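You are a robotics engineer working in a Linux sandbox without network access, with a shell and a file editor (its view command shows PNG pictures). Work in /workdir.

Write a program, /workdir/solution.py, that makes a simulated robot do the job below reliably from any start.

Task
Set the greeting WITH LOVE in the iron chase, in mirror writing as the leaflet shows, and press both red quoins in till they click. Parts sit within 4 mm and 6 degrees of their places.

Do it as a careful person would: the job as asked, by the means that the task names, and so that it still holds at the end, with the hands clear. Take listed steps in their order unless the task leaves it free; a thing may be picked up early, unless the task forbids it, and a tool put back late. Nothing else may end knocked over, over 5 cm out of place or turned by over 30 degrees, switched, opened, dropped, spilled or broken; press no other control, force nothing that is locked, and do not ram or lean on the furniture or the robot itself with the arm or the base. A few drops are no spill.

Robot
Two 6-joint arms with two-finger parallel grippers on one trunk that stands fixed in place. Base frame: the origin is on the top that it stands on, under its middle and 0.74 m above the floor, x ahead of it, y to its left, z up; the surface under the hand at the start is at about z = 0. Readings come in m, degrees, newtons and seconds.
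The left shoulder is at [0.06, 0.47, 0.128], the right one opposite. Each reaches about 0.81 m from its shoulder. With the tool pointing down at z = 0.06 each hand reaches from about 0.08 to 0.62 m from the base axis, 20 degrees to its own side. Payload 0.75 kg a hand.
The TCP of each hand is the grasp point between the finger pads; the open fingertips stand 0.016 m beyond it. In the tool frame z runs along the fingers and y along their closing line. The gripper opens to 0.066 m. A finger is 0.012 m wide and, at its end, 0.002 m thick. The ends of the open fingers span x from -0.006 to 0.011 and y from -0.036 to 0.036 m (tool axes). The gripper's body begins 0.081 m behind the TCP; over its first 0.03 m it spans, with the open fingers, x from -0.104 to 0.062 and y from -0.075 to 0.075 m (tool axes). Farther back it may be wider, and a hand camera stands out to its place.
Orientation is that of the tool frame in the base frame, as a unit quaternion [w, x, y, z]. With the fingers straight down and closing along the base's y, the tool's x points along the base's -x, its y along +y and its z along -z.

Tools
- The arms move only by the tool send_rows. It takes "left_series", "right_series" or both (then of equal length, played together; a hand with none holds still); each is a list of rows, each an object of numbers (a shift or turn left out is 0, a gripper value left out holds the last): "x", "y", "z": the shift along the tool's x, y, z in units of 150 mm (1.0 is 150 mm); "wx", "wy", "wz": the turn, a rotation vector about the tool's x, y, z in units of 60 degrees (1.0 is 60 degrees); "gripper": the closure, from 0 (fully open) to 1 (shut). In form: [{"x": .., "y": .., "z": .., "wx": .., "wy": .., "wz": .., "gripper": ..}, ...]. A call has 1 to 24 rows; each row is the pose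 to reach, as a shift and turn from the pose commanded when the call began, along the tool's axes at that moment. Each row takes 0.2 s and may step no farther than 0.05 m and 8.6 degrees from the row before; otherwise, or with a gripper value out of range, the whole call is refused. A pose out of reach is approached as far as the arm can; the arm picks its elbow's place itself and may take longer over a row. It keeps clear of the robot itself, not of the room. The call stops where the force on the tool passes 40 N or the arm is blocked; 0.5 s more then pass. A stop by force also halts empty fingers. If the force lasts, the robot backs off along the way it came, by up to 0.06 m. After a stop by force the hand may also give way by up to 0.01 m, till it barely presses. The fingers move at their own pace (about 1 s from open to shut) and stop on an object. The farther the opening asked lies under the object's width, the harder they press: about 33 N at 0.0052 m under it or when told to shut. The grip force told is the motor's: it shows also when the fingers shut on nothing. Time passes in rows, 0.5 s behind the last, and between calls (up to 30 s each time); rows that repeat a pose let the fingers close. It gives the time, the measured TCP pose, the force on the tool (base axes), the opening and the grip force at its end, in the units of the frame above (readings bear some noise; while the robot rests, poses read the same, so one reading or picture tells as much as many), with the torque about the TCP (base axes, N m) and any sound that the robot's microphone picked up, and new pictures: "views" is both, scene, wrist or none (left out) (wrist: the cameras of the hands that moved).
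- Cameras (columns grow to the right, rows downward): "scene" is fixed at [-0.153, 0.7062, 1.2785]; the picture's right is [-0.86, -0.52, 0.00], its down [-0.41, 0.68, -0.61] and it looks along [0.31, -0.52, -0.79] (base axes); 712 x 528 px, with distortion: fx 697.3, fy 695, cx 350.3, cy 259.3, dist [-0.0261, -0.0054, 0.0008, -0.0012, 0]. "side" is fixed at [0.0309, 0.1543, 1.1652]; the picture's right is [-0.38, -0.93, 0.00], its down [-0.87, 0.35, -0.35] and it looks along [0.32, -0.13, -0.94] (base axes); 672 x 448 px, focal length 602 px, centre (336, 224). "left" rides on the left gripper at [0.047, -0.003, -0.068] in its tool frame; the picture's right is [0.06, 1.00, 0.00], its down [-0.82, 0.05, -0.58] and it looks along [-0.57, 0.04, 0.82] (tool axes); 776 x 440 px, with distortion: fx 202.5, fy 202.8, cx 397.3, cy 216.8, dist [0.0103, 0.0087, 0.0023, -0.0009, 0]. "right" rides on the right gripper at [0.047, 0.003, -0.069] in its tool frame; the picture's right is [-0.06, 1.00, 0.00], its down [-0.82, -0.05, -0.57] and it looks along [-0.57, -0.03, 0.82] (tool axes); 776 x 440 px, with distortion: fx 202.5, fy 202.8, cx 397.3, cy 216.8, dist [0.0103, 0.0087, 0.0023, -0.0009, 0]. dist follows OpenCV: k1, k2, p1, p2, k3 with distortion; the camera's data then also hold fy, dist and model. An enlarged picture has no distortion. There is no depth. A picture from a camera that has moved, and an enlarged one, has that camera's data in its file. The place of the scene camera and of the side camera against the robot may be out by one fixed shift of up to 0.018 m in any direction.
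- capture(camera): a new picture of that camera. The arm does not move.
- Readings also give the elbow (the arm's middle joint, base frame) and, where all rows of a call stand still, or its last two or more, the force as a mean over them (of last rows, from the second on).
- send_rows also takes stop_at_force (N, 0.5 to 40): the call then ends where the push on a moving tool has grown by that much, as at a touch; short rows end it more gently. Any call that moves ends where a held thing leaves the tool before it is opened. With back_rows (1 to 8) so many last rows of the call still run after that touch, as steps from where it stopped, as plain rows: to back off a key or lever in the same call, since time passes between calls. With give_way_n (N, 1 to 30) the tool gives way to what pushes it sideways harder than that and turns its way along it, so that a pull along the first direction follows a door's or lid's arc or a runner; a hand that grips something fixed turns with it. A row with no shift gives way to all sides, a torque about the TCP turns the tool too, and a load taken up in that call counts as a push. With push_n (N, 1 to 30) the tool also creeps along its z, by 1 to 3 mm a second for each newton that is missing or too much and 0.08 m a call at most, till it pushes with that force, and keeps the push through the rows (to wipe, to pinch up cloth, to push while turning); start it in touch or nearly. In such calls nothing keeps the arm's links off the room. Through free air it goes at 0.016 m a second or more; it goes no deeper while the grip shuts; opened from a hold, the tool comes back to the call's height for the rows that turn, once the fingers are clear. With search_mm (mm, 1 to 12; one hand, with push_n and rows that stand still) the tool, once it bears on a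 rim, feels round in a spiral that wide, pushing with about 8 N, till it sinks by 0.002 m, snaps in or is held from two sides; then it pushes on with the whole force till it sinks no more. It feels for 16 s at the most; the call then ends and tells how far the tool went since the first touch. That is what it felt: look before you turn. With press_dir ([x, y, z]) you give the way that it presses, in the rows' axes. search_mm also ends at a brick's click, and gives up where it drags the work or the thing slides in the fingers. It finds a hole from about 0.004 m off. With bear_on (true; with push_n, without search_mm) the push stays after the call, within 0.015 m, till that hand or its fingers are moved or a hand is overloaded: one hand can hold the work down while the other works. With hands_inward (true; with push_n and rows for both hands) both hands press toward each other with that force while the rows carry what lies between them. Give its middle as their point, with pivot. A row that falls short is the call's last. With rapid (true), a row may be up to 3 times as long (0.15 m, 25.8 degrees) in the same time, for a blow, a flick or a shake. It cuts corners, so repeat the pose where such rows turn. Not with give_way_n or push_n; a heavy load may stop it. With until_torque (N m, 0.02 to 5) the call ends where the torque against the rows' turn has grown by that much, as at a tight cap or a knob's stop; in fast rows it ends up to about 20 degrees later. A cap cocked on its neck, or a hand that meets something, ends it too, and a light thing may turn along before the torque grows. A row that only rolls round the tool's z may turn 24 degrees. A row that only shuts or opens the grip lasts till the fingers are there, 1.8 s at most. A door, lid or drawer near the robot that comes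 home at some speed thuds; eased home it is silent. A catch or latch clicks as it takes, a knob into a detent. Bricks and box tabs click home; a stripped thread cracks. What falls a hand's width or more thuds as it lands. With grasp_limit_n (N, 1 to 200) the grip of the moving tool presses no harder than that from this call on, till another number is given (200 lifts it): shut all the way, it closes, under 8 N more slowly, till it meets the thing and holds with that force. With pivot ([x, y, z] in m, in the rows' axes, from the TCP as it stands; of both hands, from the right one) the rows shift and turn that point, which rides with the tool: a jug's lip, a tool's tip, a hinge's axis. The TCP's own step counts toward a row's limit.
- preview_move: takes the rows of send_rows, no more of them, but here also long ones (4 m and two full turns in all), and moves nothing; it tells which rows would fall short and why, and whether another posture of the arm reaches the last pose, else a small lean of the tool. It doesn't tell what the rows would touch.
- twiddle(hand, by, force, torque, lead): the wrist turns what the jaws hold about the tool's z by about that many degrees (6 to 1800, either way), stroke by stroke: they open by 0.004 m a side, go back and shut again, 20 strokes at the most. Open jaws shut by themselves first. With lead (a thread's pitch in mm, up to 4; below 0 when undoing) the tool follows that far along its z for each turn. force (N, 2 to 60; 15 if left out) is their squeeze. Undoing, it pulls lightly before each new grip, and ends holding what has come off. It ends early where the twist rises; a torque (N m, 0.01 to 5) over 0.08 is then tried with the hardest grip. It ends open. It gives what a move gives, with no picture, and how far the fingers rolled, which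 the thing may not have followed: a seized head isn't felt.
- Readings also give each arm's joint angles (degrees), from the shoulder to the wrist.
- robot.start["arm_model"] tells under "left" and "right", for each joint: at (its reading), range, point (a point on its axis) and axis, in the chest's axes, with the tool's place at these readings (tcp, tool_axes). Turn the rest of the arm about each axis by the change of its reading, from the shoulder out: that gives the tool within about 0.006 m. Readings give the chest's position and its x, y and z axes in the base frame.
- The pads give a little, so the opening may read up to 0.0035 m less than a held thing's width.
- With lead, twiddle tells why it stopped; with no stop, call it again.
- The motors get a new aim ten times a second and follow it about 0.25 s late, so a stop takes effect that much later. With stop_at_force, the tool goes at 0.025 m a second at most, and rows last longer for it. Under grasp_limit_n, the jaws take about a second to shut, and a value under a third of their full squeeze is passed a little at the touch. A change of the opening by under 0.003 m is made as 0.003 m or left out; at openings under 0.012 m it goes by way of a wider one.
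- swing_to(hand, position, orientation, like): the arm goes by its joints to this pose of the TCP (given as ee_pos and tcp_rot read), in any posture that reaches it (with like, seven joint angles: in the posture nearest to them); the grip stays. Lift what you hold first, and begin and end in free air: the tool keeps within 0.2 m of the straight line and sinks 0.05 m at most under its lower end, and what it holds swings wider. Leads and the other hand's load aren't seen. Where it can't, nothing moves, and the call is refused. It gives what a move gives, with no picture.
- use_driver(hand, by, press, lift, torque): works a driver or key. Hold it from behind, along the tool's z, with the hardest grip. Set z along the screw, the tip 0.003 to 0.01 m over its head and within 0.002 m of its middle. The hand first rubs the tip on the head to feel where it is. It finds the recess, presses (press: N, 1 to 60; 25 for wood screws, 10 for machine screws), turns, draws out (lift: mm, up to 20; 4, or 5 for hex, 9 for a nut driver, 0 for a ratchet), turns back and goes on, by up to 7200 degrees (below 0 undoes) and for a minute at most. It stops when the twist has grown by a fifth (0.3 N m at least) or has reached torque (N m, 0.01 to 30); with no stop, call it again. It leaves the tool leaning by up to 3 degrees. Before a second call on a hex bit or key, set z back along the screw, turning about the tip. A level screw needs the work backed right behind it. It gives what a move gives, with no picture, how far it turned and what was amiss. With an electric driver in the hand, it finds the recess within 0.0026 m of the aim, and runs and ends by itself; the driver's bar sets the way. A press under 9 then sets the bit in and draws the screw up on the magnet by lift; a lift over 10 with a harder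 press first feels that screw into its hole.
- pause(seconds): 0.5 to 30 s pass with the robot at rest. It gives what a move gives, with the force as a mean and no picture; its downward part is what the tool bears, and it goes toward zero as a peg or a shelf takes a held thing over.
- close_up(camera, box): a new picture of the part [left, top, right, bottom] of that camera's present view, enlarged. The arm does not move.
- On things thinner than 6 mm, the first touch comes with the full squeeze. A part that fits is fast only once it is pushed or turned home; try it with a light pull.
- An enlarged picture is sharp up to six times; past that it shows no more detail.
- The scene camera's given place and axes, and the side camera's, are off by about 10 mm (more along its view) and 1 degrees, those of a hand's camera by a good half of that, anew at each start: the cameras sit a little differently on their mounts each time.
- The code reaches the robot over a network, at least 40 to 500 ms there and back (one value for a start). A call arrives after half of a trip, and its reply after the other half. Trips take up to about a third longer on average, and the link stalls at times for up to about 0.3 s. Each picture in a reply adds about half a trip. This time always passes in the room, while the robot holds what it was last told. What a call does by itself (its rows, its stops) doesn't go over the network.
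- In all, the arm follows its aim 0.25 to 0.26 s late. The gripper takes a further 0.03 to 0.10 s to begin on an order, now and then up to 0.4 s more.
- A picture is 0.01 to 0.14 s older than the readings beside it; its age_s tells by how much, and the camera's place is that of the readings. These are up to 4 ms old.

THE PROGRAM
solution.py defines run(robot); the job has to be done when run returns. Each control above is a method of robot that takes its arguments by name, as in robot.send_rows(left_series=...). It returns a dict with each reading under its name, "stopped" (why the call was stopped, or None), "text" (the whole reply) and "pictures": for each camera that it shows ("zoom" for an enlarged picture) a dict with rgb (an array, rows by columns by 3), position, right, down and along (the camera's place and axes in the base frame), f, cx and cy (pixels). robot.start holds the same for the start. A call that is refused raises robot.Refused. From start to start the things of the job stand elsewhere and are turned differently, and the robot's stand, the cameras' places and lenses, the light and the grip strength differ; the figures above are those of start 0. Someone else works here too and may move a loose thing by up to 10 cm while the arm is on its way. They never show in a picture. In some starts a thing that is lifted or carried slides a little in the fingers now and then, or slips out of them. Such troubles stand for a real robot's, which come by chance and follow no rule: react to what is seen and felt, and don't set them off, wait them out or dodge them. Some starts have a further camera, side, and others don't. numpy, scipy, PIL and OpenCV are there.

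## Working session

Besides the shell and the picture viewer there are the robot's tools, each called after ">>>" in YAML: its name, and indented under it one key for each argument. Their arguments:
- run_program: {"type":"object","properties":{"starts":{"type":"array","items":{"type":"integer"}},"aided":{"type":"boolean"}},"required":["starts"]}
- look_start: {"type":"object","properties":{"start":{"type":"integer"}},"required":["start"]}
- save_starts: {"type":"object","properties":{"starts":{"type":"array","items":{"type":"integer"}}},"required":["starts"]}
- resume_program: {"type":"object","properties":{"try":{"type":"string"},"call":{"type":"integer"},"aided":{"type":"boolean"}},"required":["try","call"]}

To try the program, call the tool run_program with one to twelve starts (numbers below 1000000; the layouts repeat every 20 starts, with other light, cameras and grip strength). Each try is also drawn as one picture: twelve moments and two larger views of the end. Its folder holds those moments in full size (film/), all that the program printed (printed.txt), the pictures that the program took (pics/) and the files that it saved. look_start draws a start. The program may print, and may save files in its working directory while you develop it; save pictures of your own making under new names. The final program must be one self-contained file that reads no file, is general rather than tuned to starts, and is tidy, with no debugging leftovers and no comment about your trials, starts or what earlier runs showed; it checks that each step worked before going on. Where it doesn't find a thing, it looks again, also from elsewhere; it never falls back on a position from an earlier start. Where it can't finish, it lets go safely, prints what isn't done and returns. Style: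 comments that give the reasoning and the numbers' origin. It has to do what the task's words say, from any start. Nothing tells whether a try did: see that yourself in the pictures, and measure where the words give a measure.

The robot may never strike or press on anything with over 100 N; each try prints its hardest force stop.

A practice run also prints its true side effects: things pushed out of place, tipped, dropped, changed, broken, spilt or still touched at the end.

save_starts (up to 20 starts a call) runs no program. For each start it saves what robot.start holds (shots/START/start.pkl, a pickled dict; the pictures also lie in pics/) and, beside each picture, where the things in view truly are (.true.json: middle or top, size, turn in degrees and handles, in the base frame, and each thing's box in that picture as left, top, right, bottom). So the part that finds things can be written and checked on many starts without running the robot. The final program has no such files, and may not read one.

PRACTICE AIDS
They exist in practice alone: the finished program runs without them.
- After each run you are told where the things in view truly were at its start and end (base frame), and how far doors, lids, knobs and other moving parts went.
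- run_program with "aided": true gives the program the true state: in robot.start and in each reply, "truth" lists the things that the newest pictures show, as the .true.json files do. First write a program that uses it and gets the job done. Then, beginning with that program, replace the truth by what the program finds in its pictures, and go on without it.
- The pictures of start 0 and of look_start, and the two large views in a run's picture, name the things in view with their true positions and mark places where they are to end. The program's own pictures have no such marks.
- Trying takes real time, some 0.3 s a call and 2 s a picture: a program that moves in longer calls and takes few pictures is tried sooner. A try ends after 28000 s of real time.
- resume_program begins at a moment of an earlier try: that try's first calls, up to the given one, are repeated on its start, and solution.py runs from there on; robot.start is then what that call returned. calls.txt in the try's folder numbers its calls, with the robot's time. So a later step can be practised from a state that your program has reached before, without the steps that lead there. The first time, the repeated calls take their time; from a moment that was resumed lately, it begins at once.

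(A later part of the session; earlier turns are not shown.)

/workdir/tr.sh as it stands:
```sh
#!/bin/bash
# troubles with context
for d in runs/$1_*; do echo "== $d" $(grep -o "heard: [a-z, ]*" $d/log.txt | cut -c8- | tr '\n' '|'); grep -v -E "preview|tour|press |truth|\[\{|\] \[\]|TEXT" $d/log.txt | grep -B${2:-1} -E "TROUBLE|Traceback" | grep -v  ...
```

```bash
cd /workdir; ./tr.sh 030 2 | cut -c1-220 | head -200
```

```text
== runs/030_start13 snap|snap|
[87] gripped 22.7 24.0 [-0.54  0.5   0.29  0.13 -0.03 -0.  ]
[93] DROP bar [-1.01  2.13 46.26]
[93] TROUBLE dropped
[115] down [-0.6  -0.75  0.41] [0.1, 0.7, -1.1]
[116] gripped 0.0 24.0 [ 0.61 -0.75  0.41 -0.07 -0.01  0.08]
[117] TROUBLE the grip has the wrong width
[169] down [0.11 0.34 0.25] [-1.3, -2.2, -1.8]
[170] gripped 0.0 24.0 [ 0.17 -0.35  0.21 -0.09  0.02  0.08]
[171] TROUBLE the grip has the wrong width
[196] down [0.14 0.41 0.23] [2.3, 1.9, 0.1]
[197] gripped 0.0 24.0 [-0.08  0.42  0.26  0.1   0.04  0.02]
[198] TROUBLE the grip has the wrong width
[222] down [0.56 0.32 0.18] [1.8, 1.3, -0.3]
[223] gripped 0.0 24.0 [ 0.5  -0.32  0.32  0.02 -0.13 -0.08]
[224] TROUBLE the grip has the wrong width
[279] down [-0.19  0.28  0.71] [1.2, 1.3, -0.1]
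[280] gripped 0.0 24.0 [-0.03  0.27  0.74 -0.13  0.26  0.51]
[281] TROUBLE the grip has the wrong width
[308] down [-0.85 -0.26  0.34] [2.5, 2.9, -1.3]
[309] gripped 0.0 24.0 [-0.6   0.27  0.72  0.09  0.3  -0.21]
[310] TROUBLE the grip has the wrong width
[334] down [-0.29 -0.01 -0.67] [-0.9, -1.1, -0.1]
[335] gripped 0.0 24.0 [-0.14  0.01 -0.72  0.16  0.52 -0.02]
[336] TROUBLE the grip has the wrong width
[421] gripped 32.8 34.0 [-0.13  0.71  0.33  0.14 -0.12 -0.14]
[427] DROP W [ -59.93 -100.46   62.06]
[427] TROUBLE dropped
[553] gripped 27.8 29.0 [-0.19  0.6  -1.66  0.07  0.06 -0.13]
[559] DROP T [-174.12   69.93   57.77]
[559] TROUBLE dropped
[584] gripped 32.8 34.0 [ 0.49 -0.36 -0.84  0.02  0.15 -0.05]
[592] DROP T [12.95 29.55 55.03]
[592] TROUBLE dropped
[681] gripped 32.8 34.0 [-0.06  0.83 -1.    0.05  0.02  0.01]
[687] DROP H [38.14 56.16 62.18]
[687] TROUBLE dropped
[748] gripped 32.8 34.0 [ 0.01 -0.02  0.01  0.29 -0.03  0.01]
[757] DROP H [78.87 96.98 84.46]
[757] TROUBLE dropped
[969] gripped 32.8 34.0 [-0.07 -0.51  0.09  0.09  0.07  0.  ]
[976] DROP hexagon [-49.13  30.15  56.67]
[976] TROUBLE dropped
== runs/030_start17
[113] bar fit 0.77 0.94
[113] bar [-0.27 -0.36 -0.12  0.01  0.04 -0.17]
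[113] TROUBLE it does not lie in its place
[275] inspect bar [467.   82.   20.5] False 0.54 0
[275] bar fit 0.74 0.8
[290] TROUBLE no way to take hold of it
[471] inspect bar [467.   82.   20.5] False 0.56 0
[471] bar fit 0.73 0.81
[488] TROUBLE no way to take hold of it
[558] inspect bar [488.   85.   20.5] False 0.54 0
[558] bar fit 0.76 0.84
[566] TROUBLE no way to take hold of it
[574] inspect bar [453.02  91.54  16.16] False 0.76 0
[574] bar fit 0.71 0.76
[589] TROUBLE no way to take hold of it
[760] inspect bar [467.   82.   20.5] False 0.55 0
[760] bar fit 0.73 0.77
[775] TROUBLE no way to take hold of it
[801] inspect bar [461.   91.   20.5] False 0.67 0
[801] bar fit 0.72 0.8
[816] TROUBLE no way to take hold of it
[886] inspect bar [488.   82.   20.5] False 0.5 0
[886] bar fit 0.77 0.8
[894] TROUBLE no way to take hold of it
[1085] inspect bar [488.   82.   20.5] False 0.53 0
[1085] bar fit 0.75 0.8
[1093] TROUBLE no way to take hold of it
[1101] inspect bar [447.64  92.62  14.04] False 0.75 0
[1101] bar fit 0.71 0.78
[1116] TROUBLE no way to take hold of it
[1186] inspect bar [467.   82.   20.5] False 0.54 0
[1186] bar fit 0.73 0.79
[1200] TROUBLE no way to take hold of it
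[1200] Traceback (most recent call last):
== runs/030_start40
[87] gripped 22.9 24.0 [-0.29 -0.26  0.17 -0.1   0.04 -0.04]
[96] DROP bar [-2.79 -0.44 47.02]
[96] TROUBLE dropped
[191] gripped 32.9 34.0 [-0.3   0.62  0.15  0.03  0.08 -0.11]
[197] DROP I [55.97 61.74 60.59]
[197] TROUBLE dropped
[258] gripped 32.9 34.0 [-0.72  0.34 -1.01  0.15  0.2  -0.05]
[269] DROP I [-14.9  113.25  89.18]
[269] TROUBLE dropped
[323] gripped 32.9 34.0 [-0.13  0.11  0.92  0.34  0.08 -0.05]
[329] DROP I [ 3.75 83.26 61.12]
[329] TROUBLE dropped
[410] gripped 32.9 34.0 [-0.4   0.95  0.56  0.22  0.1  -0.1 ]
[416] DROP I [ 67.23 -53.65  62.21]
[416] TROUBLE dropped
[425] inspect I [ 389.88 -325.25   20.47] True 0.47 90
[459] take I [-0. -1.  0.] 45 [0. 0. 7.] 48.0 0.46 [ 0.48 -0.93 -1.17  0.02 -5.31  0.91]
[459] TROUBLE it is no longer as it was seen
[537] take I [-0. -1.  0.] 135 [ 0.   0.  11.5] 48.0 0.79 [-3.09 -0.74  0.12 -5.67 14.11 -5.87]
[541] take I [-0. -1.  0.] 135 [ 0.   0.  11.5] 48.0 0.81 [-3.01 -0.18 -2.5   5.   27.05  6.66]
[541] TROUBLE it is no longer as it was seen
[664] gripped 32.9 34.0 [ 0.79  0.3  -0.41 -0.05  0.25  0.05]
[671] DROP I [  94.36 -113.17   85.24]
[671] TROUBLE dropped
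[744] inspect I [ 407.27 -419.73   18.45] True 0.49 90
[776] take I [0. 1. 0.] 60 [ 0.   0.  11.5] 48.0 0.59 [-0.94  0.08  0.35  1.51 -1.34  1.57]
[776] TROUBLE it is no longer as it was seen
[865] gripped 32.9 34.0 [ 0.23 -0.46 -0.05 -0.13  0.03  0.2 ]
[874] DROP I [ 123.62 -147.62   81.95]
[874] TROUBLE dropped
[874] Traceback (most recent call last):
== runs/030_start41 snap|snap|
[90] gripped 22.7 24.0 [ 0.35 -0.38  2.38 -0.14  0.04  0.03]
[96] DROP bar [-2.08 26.13 61.05]
[96] TROUBLE dropped
[115] gripped 22.7 24.0 [ 0.73 -0.89  0.39 -0.29 -0.26 -0.02]
[120] DROP bar [-1.68  0.39 48.97]
[120] TROUBLE dropped
[222] chase [ 0.29 -0.11  1.26 -0.15  0.04  0.33]
[223] held 0.72 [-0.66  0.   -2.46 -0.14  1.27  0.26]
[223] TROUBLE it is not seen in the fingers
[232] DROP W [ -7.11 109.97  56.65]
[232] TROUBLE dropped
[292] chase [-0.01 -0.43  0.73 -0.17 -0.12  0.21]
[293] held 0.89 [-0.24  0.07 -3.31 -0.09  0.2   0.35]
[295] TROUBLE the arm stopped: stopped in row 7 (right hand): the held thing left the tool; the commanded pose is now the measured one
[578] gripped 32.9 34.0 [ 0.32  0.83 -0.15  0.1  -0.02  0.  ]
[583] DROP hexagon [128.49 107.05  59.43]
[583] TROUBLE dropped
[676] gripped 32.9 34.0 [-0.65  0.36  0.9   0.04 -0.11  0.05]
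[683] DROP L [ 30.34 -62.98  63.19]
[683] TROUBLE dropped
[702] inspect L [ 225.97 -240.05   19.87] True 0.5 172
[737] take L [1. 0. 0.] 150 [ 0.   0.  11.5] 38.0 0.53 [-0.02  3.19 -1.09  5.56  5.    0.5 ]
[737] TROUBLE it is no longer as it was seen
[828] gripped 22.7 24.0 [ 0.54  0.45  0.08 -0.11 -0.05 -0.22]
[839] DROP L [-2.59 99.62 89.83]
[839] TROUBLE dropped
[893] gripped 32.9 34.0 [ 1.75 -0.53  0.9  -0.04 -0.45 -0.41]
[903] DROP L [ 22.13 -71.95  86.81]
[903] TROUBLE dropped
```

```bash
cd /workdir; wc -l src/p?_*.py; cat src/p7_job.py
```

```text
    93 src/p1_geo.py
   263 src/p2_arm.py
    89 src/p3_view.py
   167 src/p4_shapes.py
   385 src/p5_find.py
   504 src/p6_table.py
   542 src/p7_job.py
  2043 total
# ---------------------------------------------------------------- the job

class Slot:
    """Where a part belongs, and the way in.

    The gaps are about 1 mm, no more than the arm's accuracy. So a part goes in tilted, its
    low corner first, and is then pushed lightly against the wall that this corner belongs at.
    """

    def __init__(self, shape, x, side):
        self.shape, self.side = shape, side
        self.thing, self.locked = None, False       # what is set here; whether it has clicked
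        self.place = pose((x, 0 if shape is BAR else side * ROW, FLOOR))
        self.corner = shape.high * (1, -side, 0)
        self.wall = apply(self.place, self.corner) + ((1.1, -0.55, 0) if shape is BAR else (0, -side * 0.57, 0))
        # Steps: the corner's x, y and z from the wall, roll and pitch in degrees, push in N.
        # Allowed misses, in mm and degrees, are what a seated part can show to the camera.
        if shape is BAR:
            steps = [(-3.5, 3.5, 26, 14, 0, 0, 0, 0), (-3.5, 3.5, 5.7, 14, 3, 0, 0, 0),
                     (0, 3.5, 5.7, 14, 3, 1.5, 0, 0), (0, 3.5, 3.6, 14, -0.5, 1, 0, -2),
                     (0, 0, 3.2, 14, -0.3, 1, -2.5, -1), (0, 0, 0, 0, 0, 0, -1, -2.5)]
            allowed = 2, 1.4, 4, 6, 2, 1
        elif shape is QUOIN:
            # No room to stay off the last block: meet it above the rim and slide down along it.
            steps = [(-4, 3.5, 28, 10, 0, 0, 0, 0), (-4, 3.5, 14, 10, 0, 0, 0, 0),
                     (0, 3.5, 14, 10, 0, 2.5, 0, 0), (0, 3.5, 6.5, 10, 0, 2, 0, 0),
                     (0, 0, 6.5, 10, 0, 2, -2, 0), (0, 0, 0, 0, 0, 1, -1.2, -2.5)]
            allowed = 4, 2, 4, 4, 4, 4.5
        else:
            steps = [(-4, 3.5, 28, 10, 0, 0, 0, 0), (-4, 3.5, 6.5, 10, 0, 0, 0, 0),
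                     (-4, 0, 6.5, 10, 0, 0, -2, 0), (-4, 0, 0, 0, 0, 0, -1.2, -2.5)]
            allowed = 2.8, 2, 4, 7, 7, 4.5
        self.steps = np.array(steps) * (1, side, 1, side * DEG, DEG, 1, side, 1)
        self.allowed = np.array(allowed) * (1, 1, 1, DEG, DEG, DEG)

    def way(self, step):
        """The part's pose in the chase at one step of the way in."""
        return pose(self.wall + step[:3], turn(step[4] * Y) @ turn(step[3] * X)) @ pose(-self.corner)

    def miss(self, frame):
        """How far the top of a part with this pose in the chase is from its place: shift and turn."""
        if self.shape.symmetric and frame[0, 0] < 0:
            frame = frame @ HALF_TURN
        top = pose(self.shape.size * Z)
        return twist_of(inv(self.place @ top) @ frame @ top)

    def holds(self, frame):
        return (np.abs(self.miss(frame)) < self.allowed).all()


def make_slots():
    """The leaflet's order: the bar, the two rows from the end without marks, the quoins."""
    slots = [Slot(BAR, 0, 1)]
    for side, names in ((1, ('W', 'I', 'T', 'H', 'hexagon')), (-1, ('heart', 'L', 'O', 'V', 'E'))):
        edge = END
        for name in names:
            slots.append(Slot(BLOCKS[name], edge - BLOCKS[name].size[0] / 2, side))
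            edge -= BLOCKS[name].size[0]
    # A quoin has 3 mm of play between the last block and the rim.
    return slots + [Slot(QUOIN, edge - QUOIN.high[0], side) for side in (1, -1)]


class Grip:
    """A way to hold a part: the tool's pose in the part's axes, and the width held.

    The fingers close along the y of the axes, come in pitched about it, and end at the tip.
    """

    def __init__(self, shape, axes, pitch, tip):
        self.tool = pose(tip, axes @ turn(pitch * Y) @ DOWN) @ pose(-FINGERTIP)
        self.width = shape.size @ np.abs(axes[:, 1])
        self.slant = np.arccos(np.clip(-self.tool[2, 2], -1, 1))      # from straight above the sign
        # To go into the chase, the fingers must not stick out towards the block before.
        finger = apply(self.tool, FINGER_SKIN)
        self.sets = (abs(axes[1, 1]) > 0.5 and self.slant < 35 * DEG
                     and finger[finger[:, 2] < 21, 0].max() < shape.high[0] + 1)


def make_grips(shape):
    """(cost, grip) for all ways to hold a part; off its middle costs more."""
    grips = []
    closings = [turn(angle * DEG * axis) for angle, axis in ((0, Z), (180, Z), (90, Z), (-90, Z), (90, X), (-90, X))]
    for axes, pitch in itertools.product(closings[:2 if shape is BAR else 6], np.arange(-180, 180, 15) * DEG):
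        along, _, up = (axes * np.minimum(shape.size @ np.abs(axes) / 2 - 7, 25)).T
        if axes[2, 2] > 0.5 and abs(pitch) < 35 * DEG:
            # The tips stay 3 mm above the rim and the bar when the part is seated.
            middle = Z * ({BAR: 4.5, QUOIN: 14.5}.get(shape, 14) + 4 * abs(np.sin(pitch)))
            shifts = 0 * X, along, -along
        else:
            middle, shifts = shape.middle, (0 * X, along, -along, up, -up)
        grips += [(norm(shift) / 5, Grip(shape, axes, pitch, middle + shift)) for shift in shifts]
    return grips


def face_down(frame):
    """By how many quarter turns a thing is from upright."""
    return round(tilt_of(frame) / (np.pi / 2))


def ways_to_lie(frame):
    """The axes, but for yaw, to put a thing down with: a quarter turn nearer upright, else as it lies."""
    up = nearest_axis(frame[2, :3])
    same = turn(np.pi * X) if up[2] < 0 else turn(np.cross(up, Z) * np.pi / 2)
    sides = [turn(side * np.pi / 2) for side in (Y, -Y, X, -X)]
    return [sides if up[2] < 0 else [np.eye(3)], [same]][:1 + (up[2] < 1)]


BACK = 45               # the hand looks, comes in and leaves from this far back along its fingers
FLATTEST = 63 * DEG     # leaning more than this, the gripper's body meets the table


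class Job:
    def __init__(self, robot):
        self.robot, self.arm = robot, Arm(robot)
        self.table, self.slots = Table(self.arm), make_slots()
        self.grips = {shape: make_grips(shape) for shape in (BAR, QUOIN, *BLOCKS.values())}
        self.failed = []        # grips that went wrong with the present part
        self.taken_from = None
        self.amiss = []         # slots whose parts the last look did not find in place

    # Planning

    def fits(self, tool, opening, boxes):
        """The hand's least gap on its way in to this pose; None if the arm can't do it."""
        if any(self.arm.solve(tool @ pose(-back * Z)) is None for back in (0, BACK)):
            return None
        skin = hand_skin(opening)
        way_in = np.concatenate([skin - back * Z for back in (0, 12, BACK)])
        return room(apply(tool, way_in), [box for box in boxes if room(tool[None, :3, 3], [box]) < 250])

    def options(self, thing, frame, wanted=lambda grip: True):
        """Yield (cost, grip, opening) for the ways to take a thing that has this pose, best first."""
        boxes, found = self.table.obstacles(but=thing), []
        for cost, grip in self.grips[thing.shape]:
            tool = frame @ grip.tool
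            lean = np.arccos(np.clip(-tool[2, 2], -1, 1))
            if lean > FLATTEST or not wanted(grip):
                continue
            cost += lean / (15 * DEG) + 8 * self.failed.count(grip)
            for play in (7, 4.5, 2.5):
                opening = grip.width + 2 * play
                gap = self.fits(tool, opening, boxes)
                if gap is None:
                    break
                berth = self.table.berth(apply(tool, hand_skin(opening)))
                if gap > -1 and berth > -35:
                    # Under 4 mm, room beside the part and beside its neighbours both count.
                    total = cost + 2.5 * max(0, 4 - gap) + 1.5 * max(0, 5 - play) + 0.1 * max(0, -berth)
                    found += [(total + extra, grip, opening, berth, spare)
                              for extra, spare in ((0, 5), (7, 1.5))[:1 + (berth < 10)]]
                if gap > 4 and berth > 10:
                    break
        for cost, grip, opening, berth, spare in sorted(found, key=lambda option: option[0])[:120]:
            if berth < 25 and abs(opening - self.arm.opening) > 3:
                self.arm.set_opening(opening)       # the robot judges by the fingers as they stand
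            if self.table.permits(frame @ grip.tool @ pose(-BACK * Z), frame @ grip.tool, spare=spare):
                yield cost, grip, opening

    def setting_hold(self, slot, hold):
        """The part's pose in the hand (if symmetric, the better of two) that lets it go in."""
        choices = []
        for choice in (hold, hold @ HALF_TURN)[:1 + slot.shape.symmetric]:
            tools = [self.table.chase @ slot.way(step) @ inv(choice) for step in slot.steps[[0, -1]]]
            postures = [self.arm.solve(tool) for tool in tools + [tools[1] @ pose(-BACK * Z)]]
            if all(q is not None and abs(q[5]) < 165 * DEG for q in postures) and \
                    room(apply(tools[1], BODY_SKIN), self.table.fixtures) > 12:
                choices.append((abs(postures[0][5]), choice))
        return min(choices, key=lambda entry: entry[0], default=(0, None))[1]

    def direct(self, thing, frame, slot):
        """The best option that also brings the part into its slot; its cost is infinite if none does."""
        def wanted(grip):
            return grip.sets and self.setting_hold(slot, inv(grip.tool)) is not None

        return next(self.options(thing, frame, wanted), (np.inf, None, None))

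    def promising(self, thing, frame, slot):
        """Whether a part with this pose could be set, or else be turned by a quarter towards upright."""
        if face_down(frame) == 0:
            return self.direct(thing, frame, slot)[0] < 3
        steepest = (face_down(frame) * 90 - 40) * DEG
        return next(self.options(thing, frame, lambda grip: grip.slant < steepest), [np.inf])[0] < 5

    def detour(self, thing, slot):
        """(grip, opening, pose) to put a part down where it can be taken better."""
        arm, table = self.arm, self.table
        table.green = greenery(table.look_over([(360, 60), (360, 12)]))
        spots, boxes = table.free_spots(thing.middle()), table.obstacles(but=thing)
        for attitudes in ways_to_lie(thing.frame):
            def turns_it(grip):
                return any((axes @ grip.tool[:3, 2])[2] < -np.cos(FLATTEST) for axes in attitudes)

            options, plans = list(itertools.islice(self.options(thing, thing.frame, turns_it), 20)), []
            for (rank, spot), axes, yaw in itertools.product(enumerate(spots), attitudes, np.arange(0, 360, 30) * DEG):
                frame = resting(thing.shape, spot, turn(yaw * Z) @ axes)
                for cost, grip, opening in options:
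                    tool = frame @ grip.tool
                    if tool[2, 2] < -np.cos(FLATTEST) and (self.fits(tool, opening, boxes) or 0) > 3:
                        swing = np.abs(arm.solve(tool) - arm.solve(thing.frame @ grip.tool))[3:].sum()
                        height = thing.shape.size @ np.abs(axes[2])     # the lower, the more surely it stands
                        plans.append((cost + rank / 2 + swing / 3 + height / 10, grip, opening, frame))
                        break
            for _, grip, opening, frame in sorted(plans, key=lambda plan: plan[0])[:30]:
                if self.promising(thing, frame, slot):
                    return grip, opening, frame
        raise Trouble('no way to take hold of it')

    # Handling

    def sight(self, thing):
        """(score, pose) of a part as it shows from just above its grip."""
        view = photograph(self.arm, thing.corners(), 14)
        if thing.shape is not QUOIN:
            # From here only one end of the bar shows, which tells little of its length or slope.
            doubt = (0.5, 4, 3, 0.02, 0.002, 0.05) if thing.shape is BAR else NEARLY_KNOWN
            return settle(view, thing.shape, thing.frame, doubt, known=True)
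        score, frame = self.table.find_quoin(view, thing.middle())
        if score < QUOIN.least:
            return score, thing.frame
        # Which way up a quoin is shows poorly, so only a clearly better view may correct that.
        if frame[:3, 2] @ thing.frame[:3, 2] < -0.5:
            if score > thing.score + 0.05:
                thing.frame, thing.score, thing.fresh = frame, score, True
                raise Trouble('it lies the other way up')
            frame = frame @ ROLL_OVER
        return score, frame if frame[:3, 0] @ thing.frame[:3, 0] > 0 else frame @ HALF_TURN

    def aim(self, thing, grip, opening):
        """Bring the hand just above its grip, and correct that by what it sees from there."""
        table = self.table
        for _ in range(3):
            table.travel(thing.frame @ grip.tool @ pose(-BACK * Z), opening)
            score, frame = self.sight(thing)
            change = twist_of(inv(thing.frame) @ frame)
            LOG('take', thing.shape.name, grip.tool[:3, 1], round(grip.slant / DEG), apply(grip.tool, FINGERTIP), opening, score, change / U6)
            if score < thing.shape.least or norm(change[:3]) > 12 or norm(change[3:]) > 20 * DEG:
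                break
            thing.frame, goal = frame, frame @ grip.tool
            if not table.permits(goal @ pose(-BACK * Z), goal, spare=1):
                thing.fresh = True
                raise Trouble('that grip is out of reach')
            if norm(change[:3]) < 4 and norm(change[3:]) < 5 * DEG:
                return goal
        raise Trouble('it is no longer as it was seen')

    def take(self, thing, grip, opening):
        """Grip a part and lift it just clear of the other things."""
        arm, table = self.arm, self.table
        self.failed.append(grip)
        goal = self.aim(thing, grip, opening)
        frame = self.taken_from = thing.frame
        TRUTH(self, thing)
        arm.move(goal @ pose(-16 * Z), pace=10)
        arm.trim(goal @ pose(-16 * Z), 0.6)
        arm.move(goal, pace=6)
        arm.trim(goal, 1.3)
        LOG('down', apply(inv(goal) @ arm.tool(), FINGERTIP) - FINGERTIP, arm.reply['right_force'])
        if norm(apply(arm.tool(), FINGERTIP) - apply(goal, FINGERTIP)) > 3.5:
            raise Trouble('the fingers did not get round it')
        hold = inv(arm.tool()) @ frame
        arm.set_opening(0)
        LOG('gripped', arm.opening, grip.width, twist_of(grip.tool @ hold) / U6)
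        if not -4.5 < arm.opening - grip.width < 2:
            arm.set_opening(opening)
            raise Trouble('the grip has the wrong width')
        # Closing centres the part between the pads and squares it to them.
        slip = twist_of(hold @ grip.tool) * (1, 0, 1, 0, 1, 0)
        table.held, table.hold = thing, twist(slip) @ inv(grip.tool)
        arm.move(table.lifted(arm.tool(), max(12, CARRY - thing.corners()[:, 2].min())), pace=12)
        self.failed.pop()

    def let_go(self):
        """Stop pushing, open by 5 mm a side, and draw back along the fingers."""
        arm, table = self.arm, self.table
        arm.drive([arm.q], free=False)
        table.held.frame, table.held = arm.tool() @ table.hold, None
        arm.set_opening(arm.opening + 11)
        self.back_off()

    def back_off(self):
        """Draw empty fingers back along themselves if the arm can; else go up."""
        goal = self.arm.tool() @ pose(-BACK * Z)
        if self.table.held or self.arm.solve(goal) is None or not self.table.permits(goal):
            goal = self.table.lifted(self.arm.tool(), BACK)
        self.arm.move(goal, pace=10, free=False)

    def put_down(self, frame):
        tool = frame @ inv(self.table.hold)
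        self.table.travel(self.table.lifted(tool, 48))
        self.arm.drive([self.arm.posture(tool, (0, 0, -1))], pace=6, free=False)
        self.let_go()

    def stage(self, thing, slot):
        """Move a part to a free place on the mat from which it can be set."""
        grip, opening, frame = self.detour(thing, slot)
        self.take(thing, grip, opening)
        self.put_down(frame)
        thing.fresh = thing.shape is QUOIN      # a new look would lose which way up it is

    def measure_held(self):
        """Where the part sits in the fingers now, for it may have slid or swung between the pads."""
        table = self.table
        shape, expected = table.held.shape, self.arm.tool() @ table.hold
        view = photograph(self.arm, apply(expected, shape.corners), 16)
        doubt = {BAR: (1, 0.8, 3, 0.03, 0.01, 0.02),
                 QUOIN: (3, 0.8, 5, 0.02, 0.02, 0.02)}.get(shape, (3, 0.8, 4, 0.04, 0.1, 0.04))
        wide = (5,) * (shape is QUOIN)
        if shape is QUOIN:      # only its ends tell how far off it is, so the pads' mask must not cover them
            view.opening += 14
        slides = [0 * Z, -4 * Z, -8 * Z] + [5 * X, -5 * X] * (shape is not BAR)
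        fits = [refit(view, shape, expected @ pose(slide), doubt, wide=wide, known=True) for slide in slides]
        # Of two fits that are about as good, the one that has moved less is likelier.
        score, frame = max(fits, key=lambda entry: entry[0] - 0.01 * norm((entry[1] - expected)[:3, 3]))
        LOG('held', score, twist_of(inv(expected) @ frame) / U6)
        if score < shape.least:
            raise Trouble('it is not seen in the fingers')
        table.hold = inv(self.arm.tool()) @ frame

    def insert(self, slot):
        """Carry the held part over its slot, measure both, and feel it home. False if it sticks."""
        arm, table = self.arm, self.table
        hold = self.setting_hold(slot, table.hold)
        if hold is None:
            raise Trouble('it can not be set from this grip')
        table.hold = hold

        def tool_at(step):
            return table.chase @ slot.way(step) @ inv(table.hold)

        def push(steps):
            arm.drive([arm.posture(tool_at(step), table.chase[:3, :3] @ step[5:]) for step in steps],
                      pace=2.5, free=False)
            return slot.miss(inv(table.chase) @ arm.tool() @ table.hold)

        table.travel(pose(8 * Z) @ tool_at(slot.steps[0]))
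        before = table.chase
        if not table.track_chase(photograph(arm, apply(table.chase, CHASE.corners))):
            raise Trouble('the chase is no longer where it was')
        LOG('chase', twist_of(inv(before) @ table.chase) / U6)
        self.measure_held()
        TRUTH(self, table.held)
        arm.move(tool_at(slot.steps[0]), pace=8)
        arm.trim(tool_at(slot.steps[0]), 0.6, apply(table.hold, slot.corner))
        miss = push(slot.steps[1:])
        LOG('in', miss / U6, arm.reply['right_force'])
        if miss[2] > 3.5:       # on the rim or the bar it would stand 9 mm high or more
            arm.move(pose(30 * Z) @ arm.tool(), pace=6, free=False)
            return False
        if isinstance(slot.shape, Block):
            miss = push(np.array([(0, 0.3 * slot.side, 0.5, 0, 0, 3, 0, 0)]))    # close up the row
            LOG('slid', miss / U6, arm.reply['right_force'])
        self.let_go()
        return True

    def seated(self, thing, slot, view):
        """Whether the view shows a part in its slot. The chase must have been tracked in it."""
        table = self.table
        if thing.shape is BAR:
            # Between the rows hardly an edge of it shows, but it has nowhere to go: its colour will do.
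            line = apply(table.chase @ slot.place, np.linspace(-80, 80, 17)[:, None] * X + BAR.size * Z)
            return (view.warmth_at(line) > 0.55).mean() > 0.5
        tilt = 0.01 if thing.shape is QUOIN else 0.1
        score, frame = refit(view, thing.shape, thing.frame, (3, 3, 3, tilt, tilt, 0.05), table.covers(thing))
        if score > thing.shape.least:
            thing.frame = frame
        LOG('seated', thing.shape.name, score, slot.miss(inv(table.chase) @ frame) / U6)
        return score > thing.shape.least and slot.holds(inv(table.chase) @ frame)

    def check(self, thing, slot):
        """Look whether a part that was just let go lies in its slot."""
        table = self.table
        if thing.shape is BAR:
            view = table.look_at_chase()
            seen = table.track_chase(view) and table.measure_bar(thing, view)
            LOG('bar', slot.miss(inv(table.chase) @ thing.frame) / U6)
            return seen and slot.holds(inv(table.chase) @ thing.frame)
        view = photograph(self.arm, apply(table.chase, CHASE.corners))
        table.track_chase(view)
        return self.seated(thing, slot, view)

    def press(self, slot):
        """Push a quoin down with shut fingers, harder and harder until it clicks."""
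        arm, table, quoin = self.arm, self.table, slot.thing
        top, boxes = apply(quoin.frame, QUOIN.size * Z), table.obstacles(quoin)
        tools = [pose(top, table.chase[:3, :3] @ turn(quarter * np.pi / 2 * Z) @ turn(pitch * DEG * Y) @ DOWN)
                 @ pose(-FINGERTIP) for pitch in (0, 15, -15, 30, -30) for quarter in range(4)]
        tool = next((tool for tool in tools if (self.fits(tool, 0, boxes) or 0) > 2 and table.permits(tool)), None)
        if tool is None:
            raise Trouble('no room to press it')
        table.travel(pose(BACK * Z) @ tool, 0)
        arm.move(pose(8 * Z) @ tool, pace=10)
        arm.trim(pose(8 * Z) @ tool, 0.6)
        clicks, beyond = arm.clicks, 0
        # About three quarters of the force asked for arrive; the robot itself stops at 40 N.
        # The click comes just before it is home, so the push goes on for two steps more.
        try:
            for force in (2, 8, 14, 20, 26, 32, 36, 40, 44, 48):
                arm.drive([arm.posture(tool, (0, 0, -force))], pace=4, free=False)
                LOG('press', force, apply(inv(table.chase) @ arm.tool(), FINGERTIP), arm.reply['right_force'])
                beyond += arm.clicks > clicks
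                if beyond > 2 or arm.reply['right_force'][2] > 32:
                    break
        finally:
            if arm.clicks <= clicks and not beyond:     # it sits wrongly, and has to come out again
                quoin.slot = slot.thing = None
        arm.drive([arm.q], free=False)
        arm.move(pose(BACK * Z) @ tool, pace=10, free=False)

    # The whole

    def fill(self, slot):
        """One go at a slot: set its part, or at least bring it nearer to being set."""
        table = self.table
        entry = [(table.chase @ slot.place, slot.shape.low - (8, 0, 0), slot.shape.high + 15 * Z)]
        for other in table.things:
            stray = not other.slot and (other.shape is not slot.shape or other.shape is QUOIN)
            if stray and table.in_chase(other.middle()) \
                    and room(apply(other.frame, box_skin(other.shape.low, other.shape.high, 6)), entry) < -2:
                if table.inspect(other):
                    return self.stage(other, next((s for s in self.slots if s.shape is other.shape), self.slots[1]))
                return table.forget(other)
        thing = table.locate(slot.shape)
        if slot.shape is QUOIN:
            # Its tilt can't be seen well, so one that may be tilted is first stood on the mat.
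            if table.off_mat(thing.middle()) > -14 or table.in_chase(thing.middle()):
                return self.stage(thing, slot)
        if slot.shape is QUOIN or not slot.holds(inv(table.chase) @ thing.frame):
            cost, grip, opening = self.direct(thing, thing.frame, slot)
            if cost > 6 and cost >= next(self.options(thing, thing.frame), [0])[0] + 6:
                return self.stage(thing, slot)
            self.take(thing, grip, opening)
            self.failed.append(grip)
            if not any(self.insert(slot) for _ in range(3)):
                raise Trouble('it does not go in')
            if not self.check(thing, slot):
                raise Trouble('it does not lie in its place')
        thing.slot, slot.thing = slot, thing
        TRUTH(self, thing)

    def verify(self):
        """Look over all that is set, up to four times, and return the slots that are amiss.

        These are struck off to be set anew, unless a quoin has locked them in.
        """
        amiss = [slot for slot in self.slots if slot.thing]
        for look in range(4):
            if amiss:
                view = self.table.look_at_chase(look % 2, amiss[0].place[:3, 3] * (look > 0))
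                if not self.table.track_chase(view):
                    raise Trouble('the chase is no longer where it was')
                amiss = [slot for slot in amiss if not self.seated(slot.thing, slot, view)]
        locked = [slot.side for slot in self.slots if slot.locked]
        for bad in amiss:
            # What follows in the same row has to come out too, as a part goes in from that side.
            row = [slot for slot in self.slots[self.slots.index(bad):] if slot.side == bad.side]
            for slot in [bad] if bad.shape is BAR else row:
                if slot.thing and slot.side not in locked:
                    slot.thing.slot, slot.thing = None, None
        return amiss

    def free_hand(self):
        """Get the hand clear, in step with its command, and empty."""
        arm, table = self.arm, self.table
        if table.held:
            arm.set_opening(0)
            if arm.opening < 10:        # it has slipped out, so it will lie about below
                frame = arm.tool() @ table.hold
                table.held.frame, table.held = pose((MAT_TOP - frame[2, 3]) * Z) @ frame, None
        lowest = apply(arm.tool() @ table.hold, table.held.shape.corners) if table.held else [apply(arm.tool(), FINGERTIP)]
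        if np.min(lowest, 0)[2] < 45:
            self.back_off()
        arm.keep_in_step()
        if table.held:
            self.put_down(self.resting_place())

    def resting_place(self):
        """Where to leave what is in the hand: on bare mat and upright if it can be, else where it was."""
        table, boxes = self.table, self.table.obstacles()
        for axes, spot, yaw in itertools.product((np.eye(3), ways_to_lie(self.taken_from)[-1][0]),
                                                 table.free_spots(self.arm.tool()[:3, 3]), np.arange(0, 360, 30) * DEG):
            frame = resting(table.held.shape, spot, turn(yaw * Z) @ axes)
            tool = frame @ inv(table.hold)
            if (self.fits(tool, self.arm.opening + 11, boxes) or 0) > 3 and table.way_to(table.lifted(tool, 48)):
                return frame
        return self.taken_from

    def recover(self, thorough):
        """After a mishap, free the hand and make sure of the chase, or of the whole table."""
        table = self.table
        self.free_hand()
        if table.ready and (thorough or not table.track_chase(table.look_at_chase())):
            views = table.survey()
            self.verify()
            table.take_stock(views)

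    def step(self):
        """Do the next thing that is needed. True once there is nothing more to do."""
        if not self.table.ready:
            return self.table.explore()
        slot = next((slot for slot in self.slots if not slot.thing or slot.shape is QUOIN and not slot.locked), None)
        if slot is None:
            self.amiss = self.verify()
            return True
        if slot.thing:
            self.press(slot)
        elif slot.shape is not QUOIN or self.slots[-2].thing or not self.verify():      # the type is checked first
            self.fill(slot)

    def progress(self):
        """Count what is done. The quoins are pressed in turn, so the clicks tell which are home."""
        for rank, slot in enumerate(self.slots[-2:]):
            slot.locked = bool(slot.thing) and self.arm.clicks > rank
        return self.table.ready + sum(bool(slot.thing) + slot.locked for slot in self.slots)

    def work(self):
        """Step on while there is progress; each stage may take a dozen goes."""
        self.park_left()
        best = goes = mishaps = 0
        shaken = True       # the command is unknown at the start, as after a mishap
        while goes < 12:
            try:
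                if shaken:
                    self.recover(thorough=mishaps % 3 == 2)
                    shaken = False
                if self.step():
                    return
            except (Trouble, self.robot.Refused) as trouble:
                LOG('TROUBLE', trouble)
                shaken, mishaps = True, mishaps + 1
            goes += 1
            if self.progress() > best:
                best, goes, mishaps, self.failed = self.progress(), 0, 0, []
        raise Trouble('no headway')

    def park_left(self):
        """Take the idle left hand to its own side if it starts over the work."""
        start = self.robot.start
        place = np.array(start['left_ee_pos'])
        if place[1] < 0.3:
            w, x, y, z = start['left_tcp_rot']
            shift = Rotation.from_quat([x, y, z, w]).inv().apply((0.33, 0.47, 0.28) - place) / 0.15
            self.robot.send_rows(left_series=[dict(zip('xyz', (shift * k / 16).tolist())) for k in range(1, 17)])
```

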